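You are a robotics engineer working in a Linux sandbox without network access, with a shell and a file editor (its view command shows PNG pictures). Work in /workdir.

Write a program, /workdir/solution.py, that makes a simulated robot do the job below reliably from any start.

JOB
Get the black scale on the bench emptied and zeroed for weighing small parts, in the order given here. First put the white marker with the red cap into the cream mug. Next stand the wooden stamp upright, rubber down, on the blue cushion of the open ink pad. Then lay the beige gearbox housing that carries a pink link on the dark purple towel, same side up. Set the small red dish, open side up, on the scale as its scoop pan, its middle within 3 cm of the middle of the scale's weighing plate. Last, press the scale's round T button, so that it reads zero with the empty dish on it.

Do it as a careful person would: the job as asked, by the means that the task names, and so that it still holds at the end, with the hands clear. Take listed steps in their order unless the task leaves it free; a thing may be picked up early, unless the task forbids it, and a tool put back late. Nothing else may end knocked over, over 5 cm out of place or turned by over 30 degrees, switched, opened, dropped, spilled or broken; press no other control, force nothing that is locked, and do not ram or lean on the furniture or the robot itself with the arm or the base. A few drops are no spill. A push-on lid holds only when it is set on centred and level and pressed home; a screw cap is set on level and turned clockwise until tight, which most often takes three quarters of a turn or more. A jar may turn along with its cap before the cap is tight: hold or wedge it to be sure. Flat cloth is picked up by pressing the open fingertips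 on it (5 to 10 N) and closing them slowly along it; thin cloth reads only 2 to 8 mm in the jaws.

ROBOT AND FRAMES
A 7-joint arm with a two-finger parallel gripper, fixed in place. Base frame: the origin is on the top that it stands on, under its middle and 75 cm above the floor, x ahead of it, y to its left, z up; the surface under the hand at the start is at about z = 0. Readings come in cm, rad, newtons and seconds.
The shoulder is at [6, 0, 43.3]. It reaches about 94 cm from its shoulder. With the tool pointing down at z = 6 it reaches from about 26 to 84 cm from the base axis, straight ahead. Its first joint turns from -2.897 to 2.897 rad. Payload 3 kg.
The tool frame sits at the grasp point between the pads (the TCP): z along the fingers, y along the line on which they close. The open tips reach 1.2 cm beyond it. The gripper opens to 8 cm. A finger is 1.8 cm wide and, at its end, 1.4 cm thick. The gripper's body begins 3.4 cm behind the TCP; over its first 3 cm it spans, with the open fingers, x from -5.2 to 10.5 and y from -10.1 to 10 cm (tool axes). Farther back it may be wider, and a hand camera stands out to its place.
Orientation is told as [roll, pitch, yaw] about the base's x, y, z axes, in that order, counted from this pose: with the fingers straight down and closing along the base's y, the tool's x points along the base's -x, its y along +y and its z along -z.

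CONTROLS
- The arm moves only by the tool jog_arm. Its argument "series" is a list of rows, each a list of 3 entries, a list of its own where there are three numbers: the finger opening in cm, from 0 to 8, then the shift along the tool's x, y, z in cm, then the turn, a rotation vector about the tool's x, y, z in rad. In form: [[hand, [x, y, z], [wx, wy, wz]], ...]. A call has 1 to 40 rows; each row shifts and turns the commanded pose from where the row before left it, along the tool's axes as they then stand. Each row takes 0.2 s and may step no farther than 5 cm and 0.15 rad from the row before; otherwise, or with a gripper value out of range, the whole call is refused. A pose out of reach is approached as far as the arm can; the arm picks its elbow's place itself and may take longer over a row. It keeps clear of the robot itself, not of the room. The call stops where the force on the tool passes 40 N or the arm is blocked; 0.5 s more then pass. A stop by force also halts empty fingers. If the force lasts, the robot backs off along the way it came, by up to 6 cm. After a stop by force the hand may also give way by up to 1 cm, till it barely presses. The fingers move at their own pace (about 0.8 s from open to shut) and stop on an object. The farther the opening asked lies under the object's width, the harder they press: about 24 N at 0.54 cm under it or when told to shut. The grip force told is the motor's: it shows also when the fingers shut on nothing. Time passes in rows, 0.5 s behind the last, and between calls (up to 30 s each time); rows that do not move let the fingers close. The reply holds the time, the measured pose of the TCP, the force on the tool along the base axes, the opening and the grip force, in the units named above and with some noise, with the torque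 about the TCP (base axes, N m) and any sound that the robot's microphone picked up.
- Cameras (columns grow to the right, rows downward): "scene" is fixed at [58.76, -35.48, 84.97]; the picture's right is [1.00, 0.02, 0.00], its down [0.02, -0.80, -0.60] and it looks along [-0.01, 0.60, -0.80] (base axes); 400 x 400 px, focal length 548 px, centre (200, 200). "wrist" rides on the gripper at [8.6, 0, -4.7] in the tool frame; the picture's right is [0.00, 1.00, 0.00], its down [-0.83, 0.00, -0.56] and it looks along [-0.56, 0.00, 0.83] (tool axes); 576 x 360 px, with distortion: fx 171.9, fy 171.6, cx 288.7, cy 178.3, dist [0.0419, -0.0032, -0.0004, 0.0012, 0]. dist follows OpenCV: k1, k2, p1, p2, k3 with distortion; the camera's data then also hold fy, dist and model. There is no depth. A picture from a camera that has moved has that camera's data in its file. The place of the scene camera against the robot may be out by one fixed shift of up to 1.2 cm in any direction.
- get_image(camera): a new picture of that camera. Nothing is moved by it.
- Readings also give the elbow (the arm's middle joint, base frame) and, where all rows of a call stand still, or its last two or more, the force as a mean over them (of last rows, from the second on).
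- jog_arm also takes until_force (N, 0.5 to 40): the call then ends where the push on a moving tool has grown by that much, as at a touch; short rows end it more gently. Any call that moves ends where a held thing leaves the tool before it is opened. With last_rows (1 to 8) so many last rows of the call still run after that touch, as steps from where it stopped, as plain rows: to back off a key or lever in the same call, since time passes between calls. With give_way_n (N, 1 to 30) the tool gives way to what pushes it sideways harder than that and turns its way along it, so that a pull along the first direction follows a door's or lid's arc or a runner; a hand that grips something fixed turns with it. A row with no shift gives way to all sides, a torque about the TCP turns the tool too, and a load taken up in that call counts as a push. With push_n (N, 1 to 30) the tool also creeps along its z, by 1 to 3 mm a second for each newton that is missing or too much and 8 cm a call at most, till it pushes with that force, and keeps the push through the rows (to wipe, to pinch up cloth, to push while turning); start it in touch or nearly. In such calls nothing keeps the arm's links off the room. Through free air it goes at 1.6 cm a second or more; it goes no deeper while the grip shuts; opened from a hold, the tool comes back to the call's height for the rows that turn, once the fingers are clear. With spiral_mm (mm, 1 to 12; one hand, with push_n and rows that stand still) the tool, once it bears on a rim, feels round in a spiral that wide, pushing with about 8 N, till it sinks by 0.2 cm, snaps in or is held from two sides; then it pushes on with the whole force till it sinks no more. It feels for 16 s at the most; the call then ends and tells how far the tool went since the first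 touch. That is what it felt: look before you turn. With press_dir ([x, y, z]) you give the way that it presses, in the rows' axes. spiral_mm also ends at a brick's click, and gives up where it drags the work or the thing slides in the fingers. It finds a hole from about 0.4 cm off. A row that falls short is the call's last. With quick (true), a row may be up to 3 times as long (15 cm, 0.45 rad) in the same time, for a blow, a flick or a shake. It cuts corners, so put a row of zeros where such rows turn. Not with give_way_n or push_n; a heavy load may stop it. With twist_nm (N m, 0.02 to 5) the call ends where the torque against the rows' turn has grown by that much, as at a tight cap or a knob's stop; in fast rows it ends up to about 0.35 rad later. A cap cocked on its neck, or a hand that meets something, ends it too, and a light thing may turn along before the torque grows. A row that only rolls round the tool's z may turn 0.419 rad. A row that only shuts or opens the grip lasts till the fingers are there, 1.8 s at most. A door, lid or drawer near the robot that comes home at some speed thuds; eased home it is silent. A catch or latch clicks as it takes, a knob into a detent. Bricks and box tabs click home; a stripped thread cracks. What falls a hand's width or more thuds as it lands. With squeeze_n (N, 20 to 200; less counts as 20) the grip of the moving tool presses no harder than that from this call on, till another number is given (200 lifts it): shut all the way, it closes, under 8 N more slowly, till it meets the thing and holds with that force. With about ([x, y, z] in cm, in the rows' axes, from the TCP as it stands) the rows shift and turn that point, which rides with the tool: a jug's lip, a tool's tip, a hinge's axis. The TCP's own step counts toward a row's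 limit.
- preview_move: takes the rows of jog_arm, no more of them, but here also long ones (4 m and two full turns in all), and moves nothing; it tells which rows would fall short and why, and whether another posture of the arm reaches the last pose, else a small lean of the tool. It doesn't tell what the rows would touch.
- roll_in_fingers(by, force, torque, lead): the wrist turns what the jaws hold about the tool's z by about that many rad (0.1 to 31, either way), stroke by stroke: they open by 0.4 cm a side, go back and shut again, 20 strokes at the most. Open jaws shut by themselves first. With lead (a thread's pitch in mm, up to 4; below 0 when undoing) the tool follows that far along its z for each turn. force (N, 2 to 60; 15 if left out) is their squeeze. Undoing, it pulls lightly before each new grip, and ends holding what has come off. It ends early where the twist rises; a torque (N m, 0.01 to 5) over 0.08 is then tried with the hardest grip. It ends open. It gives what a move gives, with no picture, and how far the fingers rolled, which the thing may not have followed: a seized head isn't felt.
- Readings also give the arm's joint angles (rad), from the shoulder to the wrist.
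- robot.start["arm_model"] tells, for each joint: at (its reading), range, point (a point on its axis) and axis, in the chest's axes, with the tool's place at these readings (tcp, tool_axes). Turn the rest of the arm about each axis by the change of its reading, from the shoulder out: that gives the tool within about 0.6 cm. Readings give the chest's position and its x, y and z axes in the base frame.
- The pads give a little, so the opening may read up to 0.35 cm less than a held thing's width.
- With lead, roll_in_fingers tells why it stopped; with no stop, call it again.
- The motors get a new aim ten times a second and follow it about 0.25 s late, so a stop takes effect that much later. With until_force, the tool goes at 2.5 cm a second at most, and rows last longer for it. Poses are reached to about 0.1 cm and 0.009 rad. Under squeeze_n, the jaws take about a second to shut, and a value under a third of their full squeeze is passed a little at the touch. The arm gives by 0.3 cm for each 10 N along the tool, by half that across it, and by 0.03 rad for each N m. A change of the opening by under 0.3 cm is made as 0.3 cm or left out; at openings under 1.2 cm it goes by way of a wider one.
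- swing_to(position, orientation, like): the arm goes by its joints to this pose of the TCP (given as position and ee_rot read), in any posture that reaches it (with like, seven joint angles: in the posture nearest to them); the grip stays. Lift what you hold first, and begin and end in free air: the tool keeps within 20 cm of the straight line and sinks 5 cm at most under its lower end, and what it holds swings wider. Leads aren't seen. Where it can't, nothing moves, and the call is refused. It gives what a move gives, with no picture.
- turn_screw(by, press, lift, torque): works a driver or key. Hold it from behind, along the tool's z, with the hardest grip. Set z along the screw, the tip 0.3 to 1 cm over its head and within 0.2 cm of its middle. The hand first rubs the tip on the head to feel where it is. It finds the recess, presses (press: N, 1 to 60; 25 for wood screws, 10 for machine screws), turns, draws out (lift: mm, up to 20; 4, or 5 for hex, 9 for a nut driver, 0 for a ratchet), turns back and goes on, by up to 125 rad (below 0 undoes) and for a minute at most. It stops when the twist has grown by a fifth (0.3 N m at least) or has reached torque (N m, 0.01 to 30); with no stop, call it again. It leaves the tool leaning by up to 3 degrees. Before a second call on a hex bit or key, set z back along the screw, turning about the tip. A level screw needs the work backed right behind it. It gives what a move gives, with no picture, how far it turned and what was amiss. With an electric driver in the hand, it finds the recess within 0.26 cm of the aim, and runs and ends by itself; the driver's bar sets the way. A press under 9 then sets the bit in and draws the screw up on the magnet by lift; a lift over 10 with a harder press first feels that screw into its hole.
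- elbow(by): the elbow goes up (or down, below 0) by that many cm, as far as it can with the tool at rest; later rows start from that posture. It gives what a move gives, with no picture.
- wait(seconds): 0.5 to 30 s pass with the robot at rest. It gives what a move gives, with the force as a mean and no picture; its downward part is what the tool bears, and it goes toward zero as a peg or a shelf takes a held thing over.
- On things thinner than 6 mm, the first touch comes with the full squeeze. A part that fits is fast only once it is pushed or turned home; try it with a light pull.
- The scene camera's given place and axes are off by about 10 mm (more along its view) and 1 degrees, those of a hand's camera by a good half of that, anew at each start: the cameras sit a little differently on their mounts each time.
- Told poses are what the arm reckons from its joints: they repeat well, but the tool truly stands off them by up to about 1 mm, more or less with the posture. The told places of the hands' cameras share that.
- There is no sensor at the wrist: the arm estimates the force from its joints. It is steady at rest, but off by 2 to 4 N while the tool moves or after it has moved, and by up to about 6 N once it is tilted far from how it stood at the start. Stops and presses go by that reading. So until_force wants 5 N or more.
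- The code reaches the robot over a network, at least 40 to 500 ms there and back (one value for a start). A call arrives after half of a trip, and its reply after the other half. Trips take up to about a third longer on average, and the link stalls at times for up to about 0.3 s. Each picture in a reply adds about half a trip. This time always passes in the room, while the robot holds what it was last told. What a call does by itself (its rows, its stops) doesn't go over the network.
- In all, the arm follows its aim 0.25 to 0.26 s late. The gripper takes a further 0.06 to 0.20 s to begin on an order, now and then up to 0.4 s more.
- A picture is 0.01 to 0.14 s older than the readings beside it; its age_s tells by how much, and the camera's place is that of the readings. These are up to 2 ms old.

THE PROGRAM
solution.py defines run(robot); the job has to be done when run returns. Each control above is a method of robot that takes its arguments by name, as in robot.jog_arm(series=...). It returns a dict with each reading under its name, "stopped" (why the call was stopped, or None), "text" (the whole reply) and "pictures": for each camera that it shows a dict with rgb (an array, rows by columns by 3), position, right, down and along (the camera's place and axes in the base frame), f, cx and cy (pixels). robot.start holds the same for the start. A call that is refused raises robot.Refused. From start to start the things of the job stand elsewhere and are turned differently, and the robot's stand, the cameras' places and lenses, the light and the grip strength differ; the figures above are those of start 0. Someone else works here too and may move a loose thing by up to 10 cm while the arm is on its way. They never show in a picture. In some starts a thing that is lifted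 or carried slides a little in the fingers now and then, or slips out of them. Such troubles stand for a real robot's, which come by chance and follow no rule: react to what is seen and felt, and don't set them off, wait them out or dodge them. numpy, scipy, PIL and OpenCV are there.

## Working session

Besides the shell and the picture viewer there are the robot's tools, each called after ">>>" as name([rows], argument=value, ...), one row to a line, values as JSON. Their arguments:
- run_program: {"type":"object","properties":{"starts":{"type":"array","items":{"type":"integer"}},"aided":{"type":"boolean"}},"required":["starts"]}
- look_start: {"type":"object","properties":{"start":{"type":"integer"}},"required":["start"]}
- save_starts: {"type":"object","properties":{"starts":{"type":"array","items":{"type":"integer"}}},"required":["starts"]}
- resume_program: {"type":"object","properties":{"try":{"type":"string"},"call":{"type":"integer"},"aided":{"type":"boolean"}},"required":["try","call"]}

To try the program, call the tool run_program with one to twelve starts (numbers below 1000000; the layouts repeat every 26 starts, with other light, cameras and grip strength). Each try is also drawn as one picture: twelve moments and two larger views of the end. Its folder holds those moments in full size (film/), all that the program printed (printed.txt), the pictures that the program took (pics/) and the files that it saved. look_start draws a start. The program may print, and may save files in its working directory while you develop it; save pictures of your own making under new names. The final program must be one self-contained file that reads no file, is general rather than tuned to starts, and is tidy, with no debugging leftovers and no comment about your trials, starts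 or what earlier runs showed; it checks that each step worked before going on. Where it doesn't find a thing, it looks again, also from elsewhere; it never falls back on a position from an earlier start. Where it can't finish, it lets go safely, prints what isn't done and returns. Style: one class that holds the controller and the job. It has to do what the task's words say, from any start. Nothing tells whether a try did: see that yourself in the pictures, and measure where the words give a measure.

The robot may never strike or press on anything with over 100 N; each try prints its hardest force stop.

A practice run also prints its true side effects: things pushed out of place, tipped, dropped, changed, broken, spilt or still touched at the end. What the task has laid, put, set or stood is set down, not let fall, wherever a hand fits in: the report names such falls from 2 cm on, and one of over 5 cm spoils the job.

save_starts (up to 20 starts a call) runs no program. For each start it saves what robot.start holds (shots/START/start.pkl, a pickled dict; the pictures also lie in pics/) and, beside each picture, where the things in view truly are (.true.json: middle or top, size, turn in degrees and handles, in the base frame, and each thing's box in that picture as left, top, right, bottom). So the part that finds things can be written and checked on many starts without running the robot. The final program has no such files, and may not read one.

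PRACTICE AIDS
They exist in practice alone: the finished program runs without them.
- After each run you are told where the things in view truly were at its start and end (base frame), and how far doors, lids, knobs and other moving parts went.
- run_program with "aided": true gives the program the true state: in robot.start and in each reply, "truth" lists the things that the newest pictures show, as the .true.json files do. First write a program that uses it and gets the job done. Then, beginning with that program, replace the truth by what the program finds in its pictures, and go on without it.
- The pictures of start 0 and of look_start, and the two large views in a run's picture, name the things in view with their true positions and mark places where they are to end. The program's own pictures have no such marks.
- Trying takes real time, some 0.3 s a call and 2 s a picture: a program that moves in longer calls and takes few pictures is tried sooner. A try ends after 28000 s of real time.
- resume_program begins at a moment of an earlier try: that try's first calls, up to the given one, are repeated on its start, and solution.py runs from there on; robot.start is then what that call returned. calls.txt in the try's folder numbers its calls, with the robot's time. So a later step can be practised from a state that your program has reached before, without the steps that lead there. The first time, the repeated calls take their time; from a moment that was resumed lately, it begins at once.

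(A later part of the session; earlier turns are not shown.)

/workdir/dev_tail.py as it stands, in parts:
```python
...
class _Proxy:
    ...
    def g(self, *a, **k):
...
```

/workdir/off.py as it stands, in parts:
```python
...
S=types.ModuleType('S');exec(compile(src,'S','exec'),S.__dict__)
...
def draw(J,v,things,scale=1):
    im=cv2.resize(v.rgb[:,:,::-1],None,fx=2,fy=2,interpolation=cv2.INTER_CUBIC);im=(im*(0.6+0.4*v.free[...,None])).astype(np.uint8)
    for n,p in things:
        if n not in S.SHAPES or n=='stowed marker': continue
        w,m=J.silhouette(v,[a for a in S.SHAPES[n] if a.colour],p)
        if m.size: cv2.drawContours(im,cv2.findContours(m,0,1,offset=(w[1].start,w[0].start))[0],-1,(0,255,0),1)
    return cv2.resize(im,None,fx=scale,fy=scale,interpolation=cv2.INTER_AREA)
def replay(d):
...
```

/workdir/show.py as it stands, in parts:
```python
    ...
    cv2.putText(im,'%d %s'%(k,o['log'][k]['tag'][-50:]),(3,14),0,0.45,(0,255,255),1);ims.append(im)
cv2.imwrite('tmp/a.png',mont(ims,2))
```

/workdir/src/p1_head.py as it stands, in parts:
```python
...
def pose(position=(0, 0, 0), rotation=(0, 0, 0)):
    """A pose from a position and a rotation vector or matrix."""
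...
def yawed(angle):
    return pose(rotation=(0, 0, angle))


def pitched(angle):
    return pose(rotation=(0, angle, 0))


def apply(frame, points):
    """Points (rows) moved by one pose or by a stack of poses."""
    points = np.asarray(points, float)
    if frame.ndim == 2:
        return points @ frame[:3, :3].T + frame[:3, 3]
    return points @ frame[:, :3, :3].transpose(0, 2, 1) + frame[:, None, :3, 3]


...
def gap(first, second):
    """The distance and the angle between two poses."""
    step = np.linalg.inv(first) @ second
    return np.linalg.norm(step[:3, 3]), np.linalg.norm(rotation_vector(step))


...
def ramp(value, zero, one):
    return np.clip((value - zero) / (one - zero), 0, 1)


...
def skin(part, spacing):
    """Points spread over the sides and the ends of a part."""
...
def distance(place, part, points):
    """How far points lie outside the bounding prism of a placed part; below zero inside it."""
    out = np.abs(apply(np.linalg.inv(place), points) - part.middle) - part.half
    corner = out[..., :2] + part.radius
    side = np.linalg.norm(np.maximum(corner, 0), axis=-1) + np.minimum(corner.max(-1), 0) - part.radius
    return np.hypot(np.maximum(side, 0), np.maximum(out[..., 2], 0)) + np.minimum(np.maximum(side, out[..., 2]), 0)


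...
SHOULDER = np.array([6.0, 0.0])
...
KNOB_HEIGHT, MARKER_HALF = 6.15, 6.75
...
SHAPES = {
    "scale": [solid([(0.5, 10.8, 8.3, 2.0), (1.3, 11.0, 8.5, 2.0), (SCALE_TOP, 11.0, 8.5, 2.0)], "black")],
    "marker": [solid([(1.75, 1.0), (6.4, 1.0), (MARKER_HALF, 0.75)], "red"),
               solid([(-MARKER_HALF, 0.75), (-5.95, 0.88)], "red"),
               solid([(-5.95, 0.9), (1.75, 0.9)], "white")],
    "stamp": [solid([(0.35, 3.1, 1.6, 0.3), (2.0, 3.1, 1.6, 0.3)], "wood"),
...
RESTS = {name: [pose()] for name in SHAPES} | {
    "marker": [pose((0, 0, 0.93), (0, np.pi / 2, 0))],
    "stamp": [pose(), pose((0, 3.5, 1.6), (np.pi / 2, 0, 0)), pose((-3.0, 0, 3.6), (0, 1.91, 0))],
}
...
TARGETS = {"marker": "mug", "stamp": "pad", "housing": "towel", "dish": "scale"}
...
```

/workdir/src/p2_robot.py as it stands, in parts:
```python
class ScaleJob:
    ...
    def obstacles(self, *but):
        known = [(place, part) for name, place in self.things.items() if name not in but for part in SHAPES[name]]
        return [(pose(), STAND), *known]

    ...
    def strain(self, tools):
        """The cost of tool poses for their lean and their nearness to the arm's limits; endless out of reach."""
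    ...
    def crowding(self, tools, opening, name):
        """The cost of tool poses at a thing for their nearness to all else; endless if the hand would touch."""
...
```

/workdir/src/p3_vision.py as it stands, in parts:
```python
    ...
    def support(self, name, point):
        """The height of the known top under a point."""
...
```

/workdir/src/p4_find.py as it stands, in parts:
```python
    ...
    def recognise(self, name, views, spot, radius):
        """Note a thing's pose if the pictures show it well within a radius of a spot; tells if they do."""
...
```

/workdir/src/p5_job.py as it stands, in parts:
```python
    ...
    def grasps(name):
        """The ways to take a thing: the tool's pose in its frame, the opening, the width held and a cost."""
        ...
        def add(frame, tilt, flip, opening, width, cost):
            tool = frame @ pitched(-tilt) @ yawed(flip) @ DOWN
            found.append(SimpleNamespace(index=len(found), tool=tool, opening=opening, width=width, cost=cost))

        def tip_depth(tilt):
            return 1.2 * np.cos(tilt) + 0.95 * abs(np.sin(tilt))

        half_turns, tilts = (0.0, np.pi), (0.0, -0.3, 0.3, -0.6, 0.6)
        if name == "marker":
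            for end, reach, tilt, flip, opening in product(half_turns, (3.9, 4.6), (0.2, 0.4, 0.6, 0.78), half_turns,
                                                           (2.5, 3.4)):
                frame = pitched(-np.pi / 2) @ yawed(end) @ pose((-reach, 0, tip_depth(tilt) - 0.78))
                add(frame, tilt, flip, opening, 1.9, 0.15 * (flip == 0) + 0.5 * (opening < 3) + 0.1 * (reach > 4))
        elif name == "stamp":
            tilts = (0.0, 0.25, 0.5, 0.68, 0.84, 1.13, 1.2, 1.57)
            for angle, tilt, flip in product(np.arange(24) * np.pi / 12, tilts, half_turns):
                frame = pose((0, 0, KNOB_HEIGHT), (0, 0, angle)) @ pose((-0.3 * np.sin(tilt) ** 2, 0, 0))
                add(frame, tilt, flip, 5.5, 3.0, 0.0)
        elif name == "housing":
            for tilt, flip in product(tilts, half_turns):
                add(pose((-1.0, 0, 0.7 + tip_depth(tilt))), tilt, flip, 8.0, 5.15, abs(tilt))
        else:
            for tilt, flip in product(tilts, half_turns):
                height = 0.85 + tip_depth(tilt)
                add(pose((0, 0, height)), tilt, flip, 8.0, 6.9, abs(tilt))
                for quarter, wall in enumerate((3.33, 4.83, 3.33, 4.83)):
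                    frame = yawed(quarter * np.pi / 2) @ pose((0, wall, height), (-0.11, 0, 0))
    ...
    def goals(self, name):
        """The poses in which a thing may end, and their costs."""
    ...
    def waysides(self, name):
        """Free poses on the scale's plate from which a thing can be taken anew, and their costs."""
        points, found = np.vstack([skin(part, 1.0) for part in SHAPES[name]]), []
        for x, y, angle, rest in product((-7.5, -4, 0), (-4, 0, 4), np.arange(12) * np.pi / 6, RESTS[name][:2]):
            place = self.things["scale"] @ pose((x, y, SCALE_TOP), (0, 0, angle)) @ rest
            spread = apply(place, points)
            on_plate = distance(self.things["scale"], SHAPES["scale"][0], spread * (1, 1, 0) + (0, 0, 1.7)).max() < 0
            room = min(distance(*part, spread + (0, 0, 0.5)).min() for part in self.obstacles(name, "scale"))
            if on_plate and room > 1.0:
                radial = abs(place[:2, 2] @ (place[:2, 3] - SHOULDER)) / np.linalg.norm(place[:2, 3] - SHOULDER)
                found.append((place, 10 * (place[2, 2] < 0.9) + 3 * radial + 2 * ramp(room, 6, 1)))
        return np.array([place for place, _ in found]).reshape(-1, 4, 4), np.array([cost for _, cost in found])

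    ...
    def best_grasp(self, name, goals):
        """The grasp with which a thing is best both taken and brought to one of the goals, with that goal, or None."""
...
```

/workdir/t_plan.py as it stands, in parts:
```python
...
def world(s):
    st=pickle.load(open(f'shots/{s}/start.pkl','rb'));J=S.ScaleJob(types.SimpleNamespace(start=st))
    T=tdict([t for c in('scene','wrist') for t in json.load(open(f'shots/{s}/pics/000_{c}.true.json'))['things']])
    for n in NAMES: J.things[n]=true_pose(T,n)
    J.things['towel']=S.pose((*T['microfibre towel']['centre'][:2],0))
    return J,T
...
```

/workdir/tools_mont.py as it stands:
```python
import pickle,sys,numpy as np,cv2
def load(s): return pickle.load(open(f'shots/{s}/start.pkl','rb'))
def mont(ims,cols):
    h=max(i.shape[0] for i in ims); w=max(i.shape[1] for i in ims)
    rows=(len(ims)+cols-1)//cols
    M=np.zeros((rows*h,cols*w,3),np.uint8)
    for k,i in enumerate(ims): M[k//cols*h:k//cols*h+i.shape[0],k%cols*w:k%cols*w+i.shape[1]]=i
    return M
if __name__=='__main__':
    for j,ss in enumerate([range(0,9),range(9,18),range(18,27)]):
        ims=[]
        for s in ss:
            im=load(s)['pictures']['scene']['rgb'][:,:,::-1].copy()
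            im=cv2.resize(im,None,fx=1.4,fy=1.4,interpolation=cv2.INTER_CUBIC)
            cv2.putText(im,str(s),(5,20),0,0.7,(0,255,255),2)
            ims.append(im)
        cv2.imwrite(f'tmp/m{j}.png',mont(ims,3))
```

```bash
cd /workdir && cat dev_tail.py off.py t_plan.py /tmp/t13.py; nproc
```

```text
# ---- development harness (not part of the final program)
import pickle as _pk, time as _tm, traceback as _tb
_LOG, _TR = [], []
def _say(*a): _TR.append(' '.join(str(x) for x in a))
def _r(x, n=1): return np.round(np.asarray(x, float), n).tolist()
class _Proxy:
    def __init__(s, robot): s._r = robot; s.start = robot.start; s.Refused = robot.Refused; s.n = 0; s.last = None
    def __getattr__(s, k):
        f = getattr(s._r, k)
        def call(**kw):
            d = f(**kw); s.n += 1; s.last = d
            if 'position' in d:
                o = {a: b for a, b in kw.items() if a in ('until_force',)}
                _say('   #%d %s t%.0f n%d' % (s.n, k[:3], d['clock'], len(kw.get('series', []))), o or '', _r(d['position'], 2), 'F', _r(d['force']), 'w', d['gripper_width'], 'g', d['grasp_force'], 'j3 %.2f' % d['joint angles'][2],
                     'STOP ' + str(d['stopped'])[:60] if d['stopped'] else '', {a: b for a, b in d.items() if not a.startswith('stopped in') and a not in ('position','ee_rot','force','moment','gripper_width','grasp_force','joint angles','elbow','clock','stopped','text','pictures','truth','chest position','chest axes','mean force',"joints allow a turn about the tool's z of")} or '')
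            return d
        return call
def _wrap(name):
    f = getattr(ScaleJob, name)
    def g(self, *a, **k):
        args = [x for x in a if isinstance(x, (str, float, int))]
        _say(name, *args); self._ctx = getattr(self, '_ctx', []) + [name + ''.join(':' + str(x) for x in args[:1])]
        try: r = f(self, *a, **k)
        except Exception as e: _say(' <-', name, 'RAISED', e); raise
        finally: self._ctx = self._ctx[:-1]
        if name in ('recognise', 'still_there', 'locate') and a[0] in self.things: _say(' <-', name, a[0], r, _r(self.things[a[0]][:3, 3], 2))
        elif name == 'best_grasp': _say(' <-', name, r and (r[0].index, r[0].opening))
        elif isinstance(r, (bool, float, np.bool_)): _say(' <-', name, r)
        return r
    setattr(ScaleJob, name, g)
for _n in 'locate recognise calibrate still_there others_moved best_grasp pick put put_back set_down let_go lower check_load in_place press_button reads_zero'.split(): _wrap(_n)
_pic = ScaleJob.picture
def _picture(self, camera='wrist'):
    v = _pic(self, camera); d = self.robot.last; p = dict(d['pictures'][camera]); p['rgb'] = cv2.imencode('.png', np.asarray(p['rgb']))[1]
    _say('   pic', len(_LOG), camera, '#%d' % self.robot.n)
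    _LOG.append(dict(tag='/'.join(getattr(self, '_ctx', [])), cam=camera, pic=p, truth=d.get('truth'), read={k: x for k, x in self.state.items() if k not in ('pictures', 'truth')},
                     J=dict(things=dict(self.things), held=self.held, in_hand=self.in_hand, calibrated=self.calibrated, camera_offset=self.camera_offset, camera_mount=self.camera_mount, bench_greys={k: list(x) for k, x in self.bench_greys.items()}, load_bias=self.load_bias, handled=set(self.handled), grasp=self.grasp, opening=self.opening)))
    return v
ScaleJob.picture = _picture
def run(robot):
    t0 = _tm.process_time()
    try: ScaleJob(_Proxy(robot)).run()
    except Exception: print(_tb.format_exc()[-900:])
    import resource; _say('cpu %.0f' % (_tm.process_time() - t0), 'rss', resource.getrusage(0).ru_maxrss // 1024)
    open('trace.txt', 'w').write('\n'.join(_TR) + '\n'); _pk.dump(dict(start=robot.start, log=_LOG), open('out.pkl', 'wb'))
"offline helpers"
import pickle,glob,time,sys,numpy as np,cv2,types
src=''.join(open(f).read() for f in sorted(glob.glob('src/p*.py')))
S=types.ModuleType('S');exec(compile(src,'S','exec'),S.__dict__)
from tools_mont import mont
np.set_printoptions(precision=2,suppress=True,linewidth=220)
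NAMES={'marker':'marker pen','stamp':'rubber stamp','housing':'housing with a loose link','dish':'reject dish','mug':'mug','pad':'ink pad','scale':'parts scale pan'}
def true_pose(T,n):
    t=T[NAMES[n]];c=np.array(t.get('centre',t.get('top')),float);Y=S.yawed(np.radians(t['yaw']));P=S.pose
    if n=='marker': return P(c)@Y@S.pitched(np.pi/2)
    if n=='housing': return P(c)@Y@P((-0.22,0,-1.1))@S.yawed(np.pi/2)
    if n=='scale': return P(c)@Y@P((0,-1.8,-1.8))@S.yawed(-np.pi/2)
    if n=='mug': return P(c)@Y@P((-1.9,0,-4.8))
    return P(c-[0,0,{'stamp':3.9,'dish':1.3,'mug':4.8,'pad':1.4}[n]])@Y
def err(n,p,t):
    ax=2 if n=='marker' else 0
    a=np.arctan2(p[1,ax],p[0,ax])-np.arctan2(t[1,ax],t[0,ax]);per=2*np.pi if n in('marker','mug') else np.pi
    return np.r_[(p-t)[:3,3],np.degrees((a+per/2)%per-per/2)]
def tdict(ts):
    T={}
    for t in ts: T.setdefault(t['name']+('2' if t['name']=='ink pad' and 'centre' in t else ''),t)
    return T
def load(path):
    o=pickle.load(open(path,'rb'));J=S.ScaleJob(types.SimpleNamespace(start=o['start']))
    T=tdict(o['start'].get('truth',[])+[t for l in o['log'] for t in l['truth'] or []])
    def view(k):
        l=o['log'][k] if isinstance(k,int) else [l for l in o['log'] if l['tag']==k][0]
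        J.state=l['read'];return J.make_view(l['cam'],l['pic'])
    return o,J,T,view
def draw(J,v,things,scale=1):
    im=cv2.resize(v.rgb[:,:,::-1],None,fx=2,fy=2,interpolation=cv2.INTER_CUBIC);im=(im*(0.6+0.4*v.free[...,None])).astype(np.uint8)
    for n,p in things:
        if n not in S.SHAPES or n=='stowed marker': continue
        w,m=J.silhouette(v,[a for a in S.SHAPES[n] if a.colour],p)
        if m.size: cv2.drawContours(im,cv2.findContours(m,0,1,offset=(w[1].start,w[0].start))[0],-1,(0,255,0),1)
    return cv2.resize(im,None,fx=scale,fy=scale,interpolation=cv2.INTER_AREA)
def replay(d):
    o=pickle.load(open(f'{d}/out.pkl','rb'));J=S.ScaleJob(types.SimpleNamespace(start=o['start']))
    def view(k,restore=True,hide=None):
        l=o['log'][k];J.state=l['read']
        if restore:
            for a,b in l['J'].items(): setattr(J,a,dict(b) if isinstance(b,dict) else b)
            if 'bench_grey' in l['J']: J.bench_greys={c:[m['J']['bench_grey'][c] for m in o['log'][:k] if m['cam']==c] for c in ('wrist','scene')}
            else: J.bench_greys={c:list(x) for c,x in J.bench_greys.items()}
        p=dict(l['pic']);p['rgb']=cv2.imdecode(p['rgb'],1)
        v=J.make_view(l['cam'],p)
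        if hide is False: J.aim(v,False)
        return v
    def truth(k): return tdict((o['log'][k]['truth'] or [])+[t for l in o['log'][:k][::-1] for t in l['truth'] or []]+o['start'].get('truth',[]))
    return o,J,view,truth
from off import *
import json
def world(s):
    st=pickle.load(open(f'shots/{s}/start.pkl','rb'));J=S.ScaleJob(types.SimpleNamespace(start=st))
    T=tdict([t for c in('scene','wrist') for t in json.load(open(f'shots/{s}/pics/000_{c}.true.json'))['things']])
    for n in NAMES: J.things[n]=true_pose(T,n)
    J.things['towel']=S.pose((*T['microfibre towel']['centre'][:2],0))
    return J,T
if __name__=='__main__':
  for s in map(int,sys.argv[2:]) if sys.argv[2:] else range(26):
    J,T=world(s);line='%2d'%s
    for n in ('marker','stamp','housing','dish'):
        if n in sys.argv[1]:
            t0=time.time();r=J.best_grasp(n,J.goals(n))
            if r is None: line+=' | %s NONE'%n
            else:
                g,G=r;a=J.things[n]@g.tool;b=G@g.tool
                pa,pb=J.to_polar(a),J.to_polar(b)
                tips=np.vstack([S.skin(p,0.5) for p in J.fingers(g.opening)])
                def cl(T,P): return min(S.distance(J.things[k],p,S.apply(T,P)).min() for k in J.things if k not in(n,'scale','pad') for p in S.SHAPES[k])
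                line+=' | %s #%d o%.1f cl%.1f/%.1f>%.1f r%.0f>%.0f lean%.0f>%.0f sp%.1f>%.1f %.0fs'%(n[:2],g.index,g.opening,cl(a,tips),cl(a,J.hand_points),cl(b,np.vstack([tips,J.hand_points])),pa[1],pb[1],np.degrees(np.hypot(*pa[4:])),np.degrees(np.hypot(*pb[4:])),pa[3],pb[3],time.time()-t0)
        del J.things[n]
        if n=='marker': J.things['stowed marker']=J.things['mug']
        if n=='stamp': J.things['stamp']=S.above(J.things['pad'],1.4)
    print(line,flush=True)
import sys; sys.path.insert(0,'/workdir')
from off import *
o,J,view,truth=replay('runs/010_start8')
vs=[view(k) for k in (34,35,36)]
t=truth(36)['rubber stamp'];J.handled={'stamp'}
for V in ([vs[0]],vs[:2],vs[1:]):
    t0=time.time();r=J.search('stamp',V,np.array(t['centre']),6,4)
    print([(round(q,2),S.apply(p,(0,0,3.9)).round(1).tolist(),round(p[2,2],1)) for q,p in r],'%.1fs'%(time.time()-t0))
    t0=time.time();p=J.propped('stamp',r[0][1],V);print(S.apply(p,(0,0,3.9)),p[2,:3],J.overlap('stamp',p,V)/J.overlap('stamp',r[0][1],V),'%.1fs'%(time.time()-t0))
print(J.recognise('stamp',vs[1:],np.array(t['centre']),6),J.things['stamp'])
for ch in (J.goals,J.waysides):
    t0=time.time();g=ch('stamp');r=J.best_grasp('stamp',g);print(len(g[0]),r and (r[0].index,r[1][:3,3],r[1][2,2],J.to_polar(J.things['stamp']@r[0].tool),J.to_polar(r[1]@r[0].tool)),'%.1fs'%(time.time()-t0))
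2
```

View /workdir/start0/pics/000_scene.png

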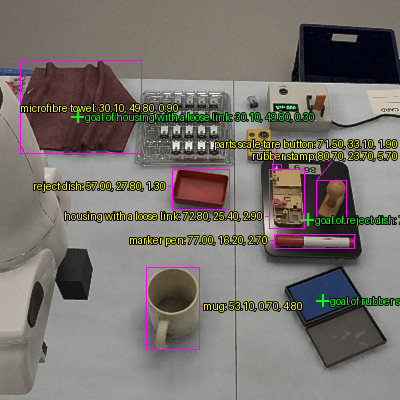

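```bash
cd /workdir && cat > /tmp/t14.py <<'E'
import sys; sys.path.insert(0,'/workdir')
from off import *
o,J,view,truth=replay('runs/010_start8')
vs=[view(k) for k in (34,35,36)]
t=truth(36)['rubber stamp'];J.handled={'stamp'}
print(J.recognise('stamp',vs[1:],np.array(t['centre']),6));P=J.things['stamp'];print(P)
for n,p in J.things.items(): print(n,p[:3,3],np.degrees(np.arctan2(p[1,0],p[0,0])))
print('knob',S.apply(P,(0,0,6.15)),'in scale',S.apply(np.linalg.inv(J.things['scale'])@P,(0,0,6.15)))
G=J.grasps('stamp');tools=np.array([P@g.tool for g in G])
ok=(np.abs(tools[:,2,1])<.35)&(tools[:,2,2]<-.35)
st=J.strain(tools);cr=J.crowding(tools,5.5,'stamp')
for i in np.flatnonzero(ok): print(i,tools[i][:3,3],tools[i][:3,2],st[i],cr[i])
cv2.imwrite('tmp/a.png',draw(J,vs[1],list(J.things.items()),0.8))
E
python3 /tmp/t14.py
```

```text
True
[[-0.96  0.   -0.27 79.09]
 [-0.27 -0.    0.96 11.16]
 [ 0.    1.    0.    1.6 ]
 [ 0.    0.    0.    1.  ]]
scale [66.87 24.32  0.  ] 90.0512131656352
stamp [79.09 11.16  1.6 ] -164.17098980134384
housing [62.99 25.46  1.8 ] -89.97576747565239
mug [60.44  0.37  0.  ] -67.08622614049483
pad [ 88.7  -10.14   0.  ] 10.567398196671475
stowed marker [60.44  0.37  0.  ] -67.08622614049483
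knob [77.42 17.08  1.6 ] in scale [ -7.25 -10.54   1.6 ]
276 [77.4  17.08  1.67] [ 0.36 -0.81 -0.46] 1.5827714990135149 inf
277 [77.4  17.08  1.67] [ 0.36 -0.81 -0.46] inf inf
278 [77.39 17.07  1.71] [ 0.37 -0.7  -0.61] 0.786309299934582 inf
279 [77.39 17.07  1.71] [ 0.37 -0.7  -0.61] inf inf
280 [77.38 17.07  1.76] [ 0.37 -0.59 -0.72] 0.5614599581033559 inf
281 [77.38 17.07  1.76] [ 0.37 -0.59 -0.72] inf inf
282 [77.36 17.06  1.84] [ 0.34 -0.35 -0.87] 0.2528098173367046 inf
283 [77.36 17.06  1.84] [ 0.34 -0.35 -0.87] inf inf
284 [77.35 17.06  1.85] [ 0.33 -0.28 -0.9 ] 0.1994387515067979 inf
285 [77.35 17.06  1.85] [ 0.33 -0.28 -0.9 ] inf inf
286 [77.34 17.06  1.89] [ 0.25  0.07 -0.97] 0.06814895995052273 inf
287 [77.34 17.06  1.89] [ 0.25  0.07 -0.97] 0.06814895995052273 inf
292 [77.42 17.08  1.67] [ 0.24 -0.84 -0.48] inf inf
293 [77.42 17.08  1.67] [ 0.24 -0.84 -0.48] inf inf
294 [77.42 17.08  1.72] [ 0.21 -0.75 -0.63] 1.3317804234162145 inf
295 [77.42 17.08  1.72] [ 0.21 -0.75 -0.63] inf inf
296 [77.42 17.08  1.77] [ 0.18 -0.64 -0.74] 0.5550102738534377 inf
297 [77.42 17.08  1.77] [ 0.18 -0.64 -0.74] inf inf
298 [77.42 17.08  1.85] [ 0.12 -0.41 -0.9 ] 0.19117562124234833 inf
299 [77.42 17.08  1.85] [ 0.12 -0.41 -0.9 ] 1.4878969660320123 inf
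300 [77.42 17.08  1.86] [ 0.1  -0.35 -0.93] 0.13592182806554742 inf
301 [77.42 17.08  1.86] [ 0.1  -0.35 -0.93] 0.8905979113086285 inf
302 [77.42 17.08  1.9 ] [ 0. -0. -1.] 6.341363307793557e-07 inf
303 [77.42 17.08  1.9 ] [ 0. -0. -1.] 6.341363307793557e-07 inf
308 [77.43 17.09  1.67] [ 0.12 -0.88 -0.46] inf inf
309 [77.43 17.09  1.67] [ 0.12 -0.88 -0.46] inf inf
310 [77.45 17.09  1.71] [ 0.06 -0.79 -0.61] inf inf
311 [77.45 17.09  1.71] [ 0.06 -0.79 -0.61] inf inf
312 [77.46 17.09  1.76] [-0.   -0.69 -0.72] inf inf
313 [77.46 17.09  1.76] [-0.   -0.69 -0.72] inf inf
314 [77.48 17.1   1.84] [-0.11 -0.47 -0.87] inf inf
315 [77.48 17.1   1.84] [-0.11 -0.47 -0.87] inf inf
316 [77.48 17.1   1.85] [-0.13 -0.41 -0.9 ] inf inf
317 [77.48 17.1   1.85] [-0.13 -0.41 -0.9 ] inf inf
318 [77.49 17.1   1.89] [-0.25 -0.07 -0.97] inf inf
319 [77.49 17.1   1.89] [-0.25 -0.07 -0.97] inf inf
```

View /workdir/tmp/a.png

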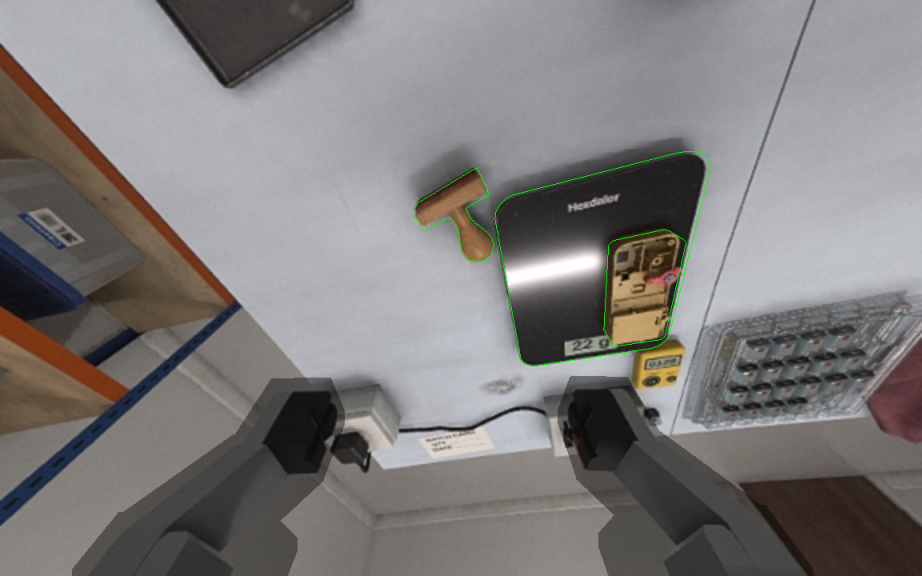

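```bash
cd /workdir && python3 - <<'E'
p='src/p5_job.py';s=open(p).read()
old="""            tilts = (0.0, 0.25, 0.5, 0.68, 0.84, 1.13, 1.2, 1.57)
            for angle, tilt, flip in product(np.arange(24) * np.pi / 12, tilts, half_turns):
                frame = pose((0, 0, KNOB_HEIGHT), (0, 0, angle)) @ pose((-0.3 * np.sin(tilt) ** 2, 0, 0))
                add(frame, tilt, flip, 5.5, 3.0, 0.0)
"""
new="""            knob_tilts = (0.0, 0.25, 0.5, 0.68, 0.84, 1.13, 1.2, 1.57)
            for angle, tilt, flip in product(np.arange(24) * np.pi / 12, knob_tilts, half_turns):
                frame = pose((0, 0, KNOB_HEIGHT), (0, 0, angle)) @ pose((-0.3 * np.sin(tilt) ** 2, 0, 0))
                add(frame, tilt, flip, 5.5, 3.0, 0.0)
            for side, tilt, flip in product(half_turns, tilts, half_turns):
                lying = yawed(side) @ pose((0, tip_depth(tilt) - 0.9, 1.05), (-np.pi / 2, 0, 0))
                add(lying @ yawed(np.pi / 2), tilt, flip, 8.0, 6.2, 1.0)
                for end in (-2.2, 2.2):
                    add(lying @ pose((end, 0, 0)), tilt, flip, 4.0, 2.0, 2.0)
"""
assert old in s
open(p,'w').write(s.replace(old,new))
E
cat > t_fall.py <<'E'
from t_plan import *
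name=sys.argv[1];rng=np.random.default_rng(int(sys.argv[2]));N=int(sys.argv[3]);tot=ok=0
for it in range(N):
    s=int(rng.integers(26));J,T=world(s)
    for n in ('marker','stamp','housing'):
        if n==name: break
        del J.things[n]
        if n=='marker': J.things['stowed marker']=J.things['mug']
    a=J.things[name][:3,3].copy();b=J.things[S.TARGETS[name]][:3,3]
    pts=np.vstack([S.skin(p,0.8) for p in S.SHAPES[name]])
    for _ in range(200):
        c=a+(b-a)*rng.random()+rng.normal(0,2.5,3);rest=S.RESTS[name][-1 if name!='stamp' else int(sys.argv[4])]
        P=S.yawed(rng.random()*6.283)@rest;P[:2,3]+=(c-S.apply(P,pts.mean(0)))[:2]
        h={J.support(name,q) for q in S.apply(P,pts)}
        if len(h)>1: continue
        P[2,3]+=h.pop()
        if min(S.distance(*o,S.apply(P,pts)+(0,0,.35)).min() for o in J.obstacles(name))>0: break
    else: continue
    J.things[name]=P;line='%2d r%.0f z%.1f:'%(s,np.hypot(*(c[:2]-S.SHOULDER)),P[2,3]);t0=time.time();done=False
    for step in range(4):
        r=J.best_grasp(name,J.goals(name))
        if r: line+=' goal#%d'%r[0].index;done=True;break
        r=J.best_grasp(name,J.waysides(name))
        if not r: line+=' NONE';break
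        line+=' way#%d(w%.0f,%s)'%(r[0].index,r[0].width,'up' if r[1][2,2]>.9 else 'lie');J.things[name]=r[1]
    tot+=1;ok+=done;print(line,'%.0fs'%(time.time()-t0),flush=True)
print(ok,tot)
E
python3 /tmp/t13.py | tail -2; (python3 t_fall.py stamp 1 30 1 > /tmp/f1.txt & python3 t_fall.py marker 2 30 > /tmp/f2.txt; wait); paste /tmp/f1.txt /tmp/f2.txt | column -t -s$'\t'
```

```text
30 None 0.4s
70 (384, array([72.62, 21.29,  3.4 ]), np.float64(6.123233995736766e-17), array([ 0.17, 73.82,  1.9 , -1.46,  0.  ,  0.  ]), array([ 0.32, 69.72,  3.7 , -1.37, -0.  , -0.  ])) 1.1sbash: column: command not found
```

```bash
cd /workdir && pr -m -t -w 150 /tmp/f1.txt /tmp/f2.txt
```

```text
12 r61 z3.4: way#301(w3,up) goal#33 9s					   21 r48 z0.9: goal#55 3s
13 r72 z1.6: way#303(w3,lie) goal#301 2s				    6 r57 z0.9: goal#59 2s
11 r74 z3.4: way#301(w3,up) goal#183 6s					    5 r40 z0.9: NONE 1s
16 r83 z1.6: NONE 1s							   12 r37 z0.9: NONE 1s
21 r70 z1.6: goal#301 1s						   14 r37 z0.9: goal#55 2s
22 r81 z1.6: way#399(w6,lie) way#384(w6,lie) way#384(w6,lie) way#384(w6,li  5 r38 z0.9: NONE 1s
12 r63 z1.6: NONE 1s							   16 r60 z0.9: goal#23 3s
23 r76 z1.6: way#388(w2,lie) way#384(w6,lie) way#384(w6,lie) way#384(w6,li  2 r50 z0.9: goal#27 1s
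14 r70 z3.4: way#301(w3,up) goal#53 9s					    7 r63 z0.9: goal#23 2s
10 r60 z1.6: goal#301 1s						   21 r38 z0.9: goal#39 2s
 8 r73 z1.6: way#384(w6,lie) way#384(w6,lie) way#384(w6,lie) way#384(w6,li 10 r44 z0.9: goal#55 2s
 1 r61 z3.4: way#388(w2,lie) way#384(w6,lie) way#384(w6,lie) way#384(w6,li 12 r40 z0.9: goal#59 1s
 6 r74 z3.4: way#384(w6,lie) way#384(w6,lie) way#384(w6,lie) way#384(w6,li 25 r36 z0.9: goal#59 2s
20 r67 z3.4: goal#301 1s						   11 r44 z0.9: goal#59 1s
 3 r73 z1.6: way#302(w3,lie) goal#296 2s				    4 r46 z0.9: goal#55 4s
 0 r78 z3.4: way#386(w2,lie) way#387(w6,lie) way#387(w6,lie) way#387(w6,li  8 r59 z0.9: NONE 1s
20 r63 z1.6: goal#296 1s						   19 r38 z0.9: goal#55 2s
12 r62 z3.4: goal#294 1s						   16 r57 z0.9: goal#55 2s
12 r60 z3.4: goal#294 1s						   14 r35 z0.9: goal#55 2s
 7 r78 z1.6: way#400(w2,lie) way#387(w6,lie) way#387(w6,lie) way#387(w6,li  8 r54 z0.9: goal#51 2s
10 r68 z1.6: way#384(w6,lie) way#384(w6,lie) way#384(w6,lie) way#384(w6,li 11 r64 z0.9: goal#23 3s
 9 r76 z1.6: goal#301 1s						    5 r38 z0.9: NONE 1s
 3 r75 z1.6: goal#301 1s						   19 r42 z0.9: goal#23 2s
15 r79 z1.6: way#390(w6,lie) goal#299 2s				   21 r40 z0.9: goal#55 2s
14 r73 z1.6: way#302(w3,lie) goal#296 3s				   24 r54 z0.9: goal#27 1s
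 5 r74 z1.6: way#384(w6,lie) goal#296 3s				    9 r52 z0.9: goal#55 3s
 6 r81 z1.6: way#390(w6,lie) way#384(w6,lie) way#384(w6,lie) way#384(w6,li 16 r54 z0.9: goal#63 1s
12 r60 z3.4: goal#296 1s						   16 r64 z0.9: goal#55 3s
23 r66 z3.4: way#302(w3,lie) goal#296 2s				    7 r62 z0.9: goal#55 1s
 6 r82 z1.6: way#402(w6,lie) way#302(w3,lie) way#302(w3,lie) way#302(w3,li 17 r51 z0.9: goal#3 2s
18 30									   25 30
```

```bash
cd /workdir && cat > /tmp/t15.py <<'E'
import sys; sys.path.insert(0,'/workdir')
from t_plan import *
J,T=world(8)
for n in ('marker','housing','mug','pad','dish','scale'): del J.things[n]
for r in map(float,sys.argv[1:]):
    line='r%.0f'%r
    for a in np.arange(12)*np.pi/6:
        base=S.pose((6,0,1.8),(0,0,.3))@S.pose((r,0,0))
        P=base@S.yawed(a)@S.RESTS['stamp'][1];J.things['stamp']=P
        d=(np.linalg.inv(base)@P)[:2,2]
        G=(np.array([base@S.yawed(b) for b in np.arange(12)*np.pi/6]),np.zeros(12))
        f=J.best_grasp('stamp',G)
        line+=' %4.0f:%s'%(np.degrees(np.arctan2(d[1],d[0])),f[0].index if f else '---')
    print(line,flush=True)
E
(python3 /tmp/t15.py 45 55 62 & python3 /tmp/t15.py 68 74 80; wait) | sort
python3 - <<'E'
import sys; sys.path.insert(0,'/workdir')
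from t_plan import *
for s in range(26):
    J,T=world(s);print(s,*['%s r%.0f'%(n[:3],np.hypot(*(J.things[n][:2,3]-S.SHOULDER))) for n in ('scale','mug','pad')],end=' | ')
E
```

```text
r45  -90:301  -60:301  -30:301   -0:301   30:301   60:294   90:294  120:301  150:317  180:--- -150:285 -120:301
r55  -90:301  -60:301  -30:301   -0:301   30:294   60:294   90:294  120:301  150:301  180:301 -150:301 -120:301
r62  -90:301  -60:301  -30:301   -0:301   30:285   60:294   90:294  120:301  150:301  180:301 -150:301 -120:301
r68  -90:301  -60:301  -30:301   -0:301   30:285   60:280   90:294  120:301  150:301  180:301 -150:301 -120:301
r74  -90:301  -60:317  -30:---   -0:---   30:---   60:---   90:296  120:301  150:301  180:301 -150:301 -120:301
r80  -90:317  -60:---  -30:---   -0:---   30:---   60:---   90:---  120:301  150:301  180:301 -150:301 -120:301
0 sca r75 mug r48 pad r72 | 1 sca r57 mug r56 pad r73 | 2 sca r66 mug r44 pad r87 | 3 sca r66 mug r28 pad r85 | 4 sca r66 mug r26 pad r83 | 5 sca r57 mug r33 pad r80 | 6 sca r70 mug r48 pad r83 | 7 sca r66 mug r60 pad r79 | 8 sca r66 mug r54 pad r83 | 9 sca r66 mug r32 pad r78 | 10 sca r57 mug r28 pad r67 | 11 sca r70 mug r37 pad r87 | 12 sca r57 mug r35 pad r62 | 13 sca r75 mug r45 pad r72 | 14 sca r66 mug r27 pad r83 | 15 sca r70 mug r46 pad r87 | 16 sca r75 mug r50 pad r85 | 17 sca r66 mug r43 pad r62 | 18 sca r66 mug r32 pad r82 | 19 sca r57 mug r31 pad r55 | 20 sca r66 mug r42 pad r64 | 21 sca r57 mug r25 pad r84 | 22 sca r70 mug r65 pad r86 | 23 sca r66 mug r54 pad r77 | 24 sca r75 mug r46 pad r69 | 25 sca r66 mug r28 pad r67 | 
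```

```bash
cd /workdir && python3 - <<'E'
p='src/p5_job.py';s=open(p).read()
old="""                radial = abs(place[:2, 2] @ (place[:2, 3] - SHOULDER)) / np.linalg.norm(place[:2, 3] - SHOULDER)
                found.append((place, 10 * (place[2, 2] < 0.9) + 3 * radial + 2 * ramp(room, 6, 1)))
"""
new="""                outward = place[:2, 2] @ (place[:2, 3] - SHOULDER) / np.linalg.norm(place[:2, 3] - SHOULDER)
                found.append((place, 15 * (place[2, 2] < 0.9) + 4 * outward + 2 * ramp(room, 6, 1)))
"""
assert old in s
s=s.replace(old,new)
old="""                add(frame, tilt, flip, opening, 1.9, 0.15 * (flip == 0) + 0.5 * (opening < 3) + 0.1 * (reach > 4))
"""
new=old+"""            for reach, tilt, flip in product((-5.5, -2.5, 0.0, 2.5, 5.5), tilts, half_turns):
                add(pitched(-np.pi / 2) @ pose((reach, 0, tip_depth(tilt) - 0.78)), tilt, flip, 2.8, 1.9, 4.0)
"""
assert old in s
s=s.replace(old,new)
open(p,'w').write(s)
p='t_fall.py';s=open(p).read()
s=s.replace("if not r: line+=' NONE';break","""if not r:
            line+=' NONE '+' '.join('%s%.1f'%(k[:3],min(S.distance(J.things[k],q,S.apply(J.things[name],pts)).min() for q in S.SHAPES[k])) for k in J.things if k!=name and S.gap(J.things[k],J.things[name])[0]<20)+' w%d'%len(J.waysides(name)[0]);break""")
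open(p,'w').write(s)
E
(python3 t_fall.py stamp 1 40 1 > /tmp/f1.txt & python3 t_fall.py marker 2 40 > /tmp/f2.txt; wait); grep -v ": goal" /tmp/f1.txt | cut -c1-110; grep -v ": goal" /tmp/f2.txt | cut -c1-110
```

```text
12 r61 z3.4: way#301(w3,up) goal#33 9s
13 r72 z1.6: way#303(w3,lie) goal#301 2s
11 r74 z3.4: way#301(w3,up) goal#183 7s
16 r83 z1.6: NONE pad1.0 sca0.8 w75 1s
22 r81 z1.6: way#399(w6,lie) goal#296 2s
12 r63 z1.6: NONE pad0.3 sca0.9 w70 1s
23 r76 z1.6: way#386(w2,lie) goal#301 2s
14 r70 z3.4: way#301(w3,up) goal#53 7s
 8 r73 z1.6: way#384(w6,lie) goal#301 2s
 1 r61 z3.4: way#385(w2,lie) way#390(w6,lie) way#390(w6,lie) way#390(w6,lie) 7s
 6 r74 z3.4: way#384(w6,lie) goal#301 3s
 3 r73 z1.6: way#303(w3,lie) goal#301 2s
 0 r78 z3.4: way#389(w2,lie) way#399(w6,lie) goal#301 4s
 7 r78 z1.6: way#400(w2,lie) way#299(w3,up) goal#162 8s
10 r68 z1.6: way#303(w3,lie) goal#301 3s
15 r79 z1.6: way#390(w6,lie) goal#301 2s
14 r73 z1.6: way#303(w3,lie) goal#299 2s
 5 r74 z1.6: way#384(w6,lie) goal#301 2s
 6 r81 z1.6: way#390(w6,lie) way#384(w6,lie) goal#301 3s
23 r66 z3.4: way#302(w3,lie) goal#301 2s
 6 r82 z1.6: way#402(w6,lie) way#384(w6,lie) goal#301 3s
13 r73 z1.6: way#303(w3,lie) goal#301 2s
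 0 r79 z3.4: way#384(w6,lie) way#399(w6,lie) goal#301 4s
 6 r73 z3.4: way#303(w3,lie) goal#301 2s
 8 r70 z3.4: way#384(w6,lie) goal#301 2s
 3 r79 z1.6: way#303(w3,lie) goal#301 3s
 6 r77 z1.6: NONE pad1.0 sca0.0 w66 1s
12 r58 z3.4: way#384(w6,lie) way#301(w3,up) goal#33 10s
17 r61 z1.6: way#303(w3,lie) goal#301 2s
36 40
 5 r40 z0.9: NONE sta11.8 hou6.5 dis3.2 mug4.1 sca0.6 w2 2s
12 r37 z0.9: NONE dis9.3 mug1.9 w5 1s
 8 r59 z0.9: NONE mug0.4 w2 2s
 5 r38 z0.9: NONE mug0.3 w2 2s
36 40
```

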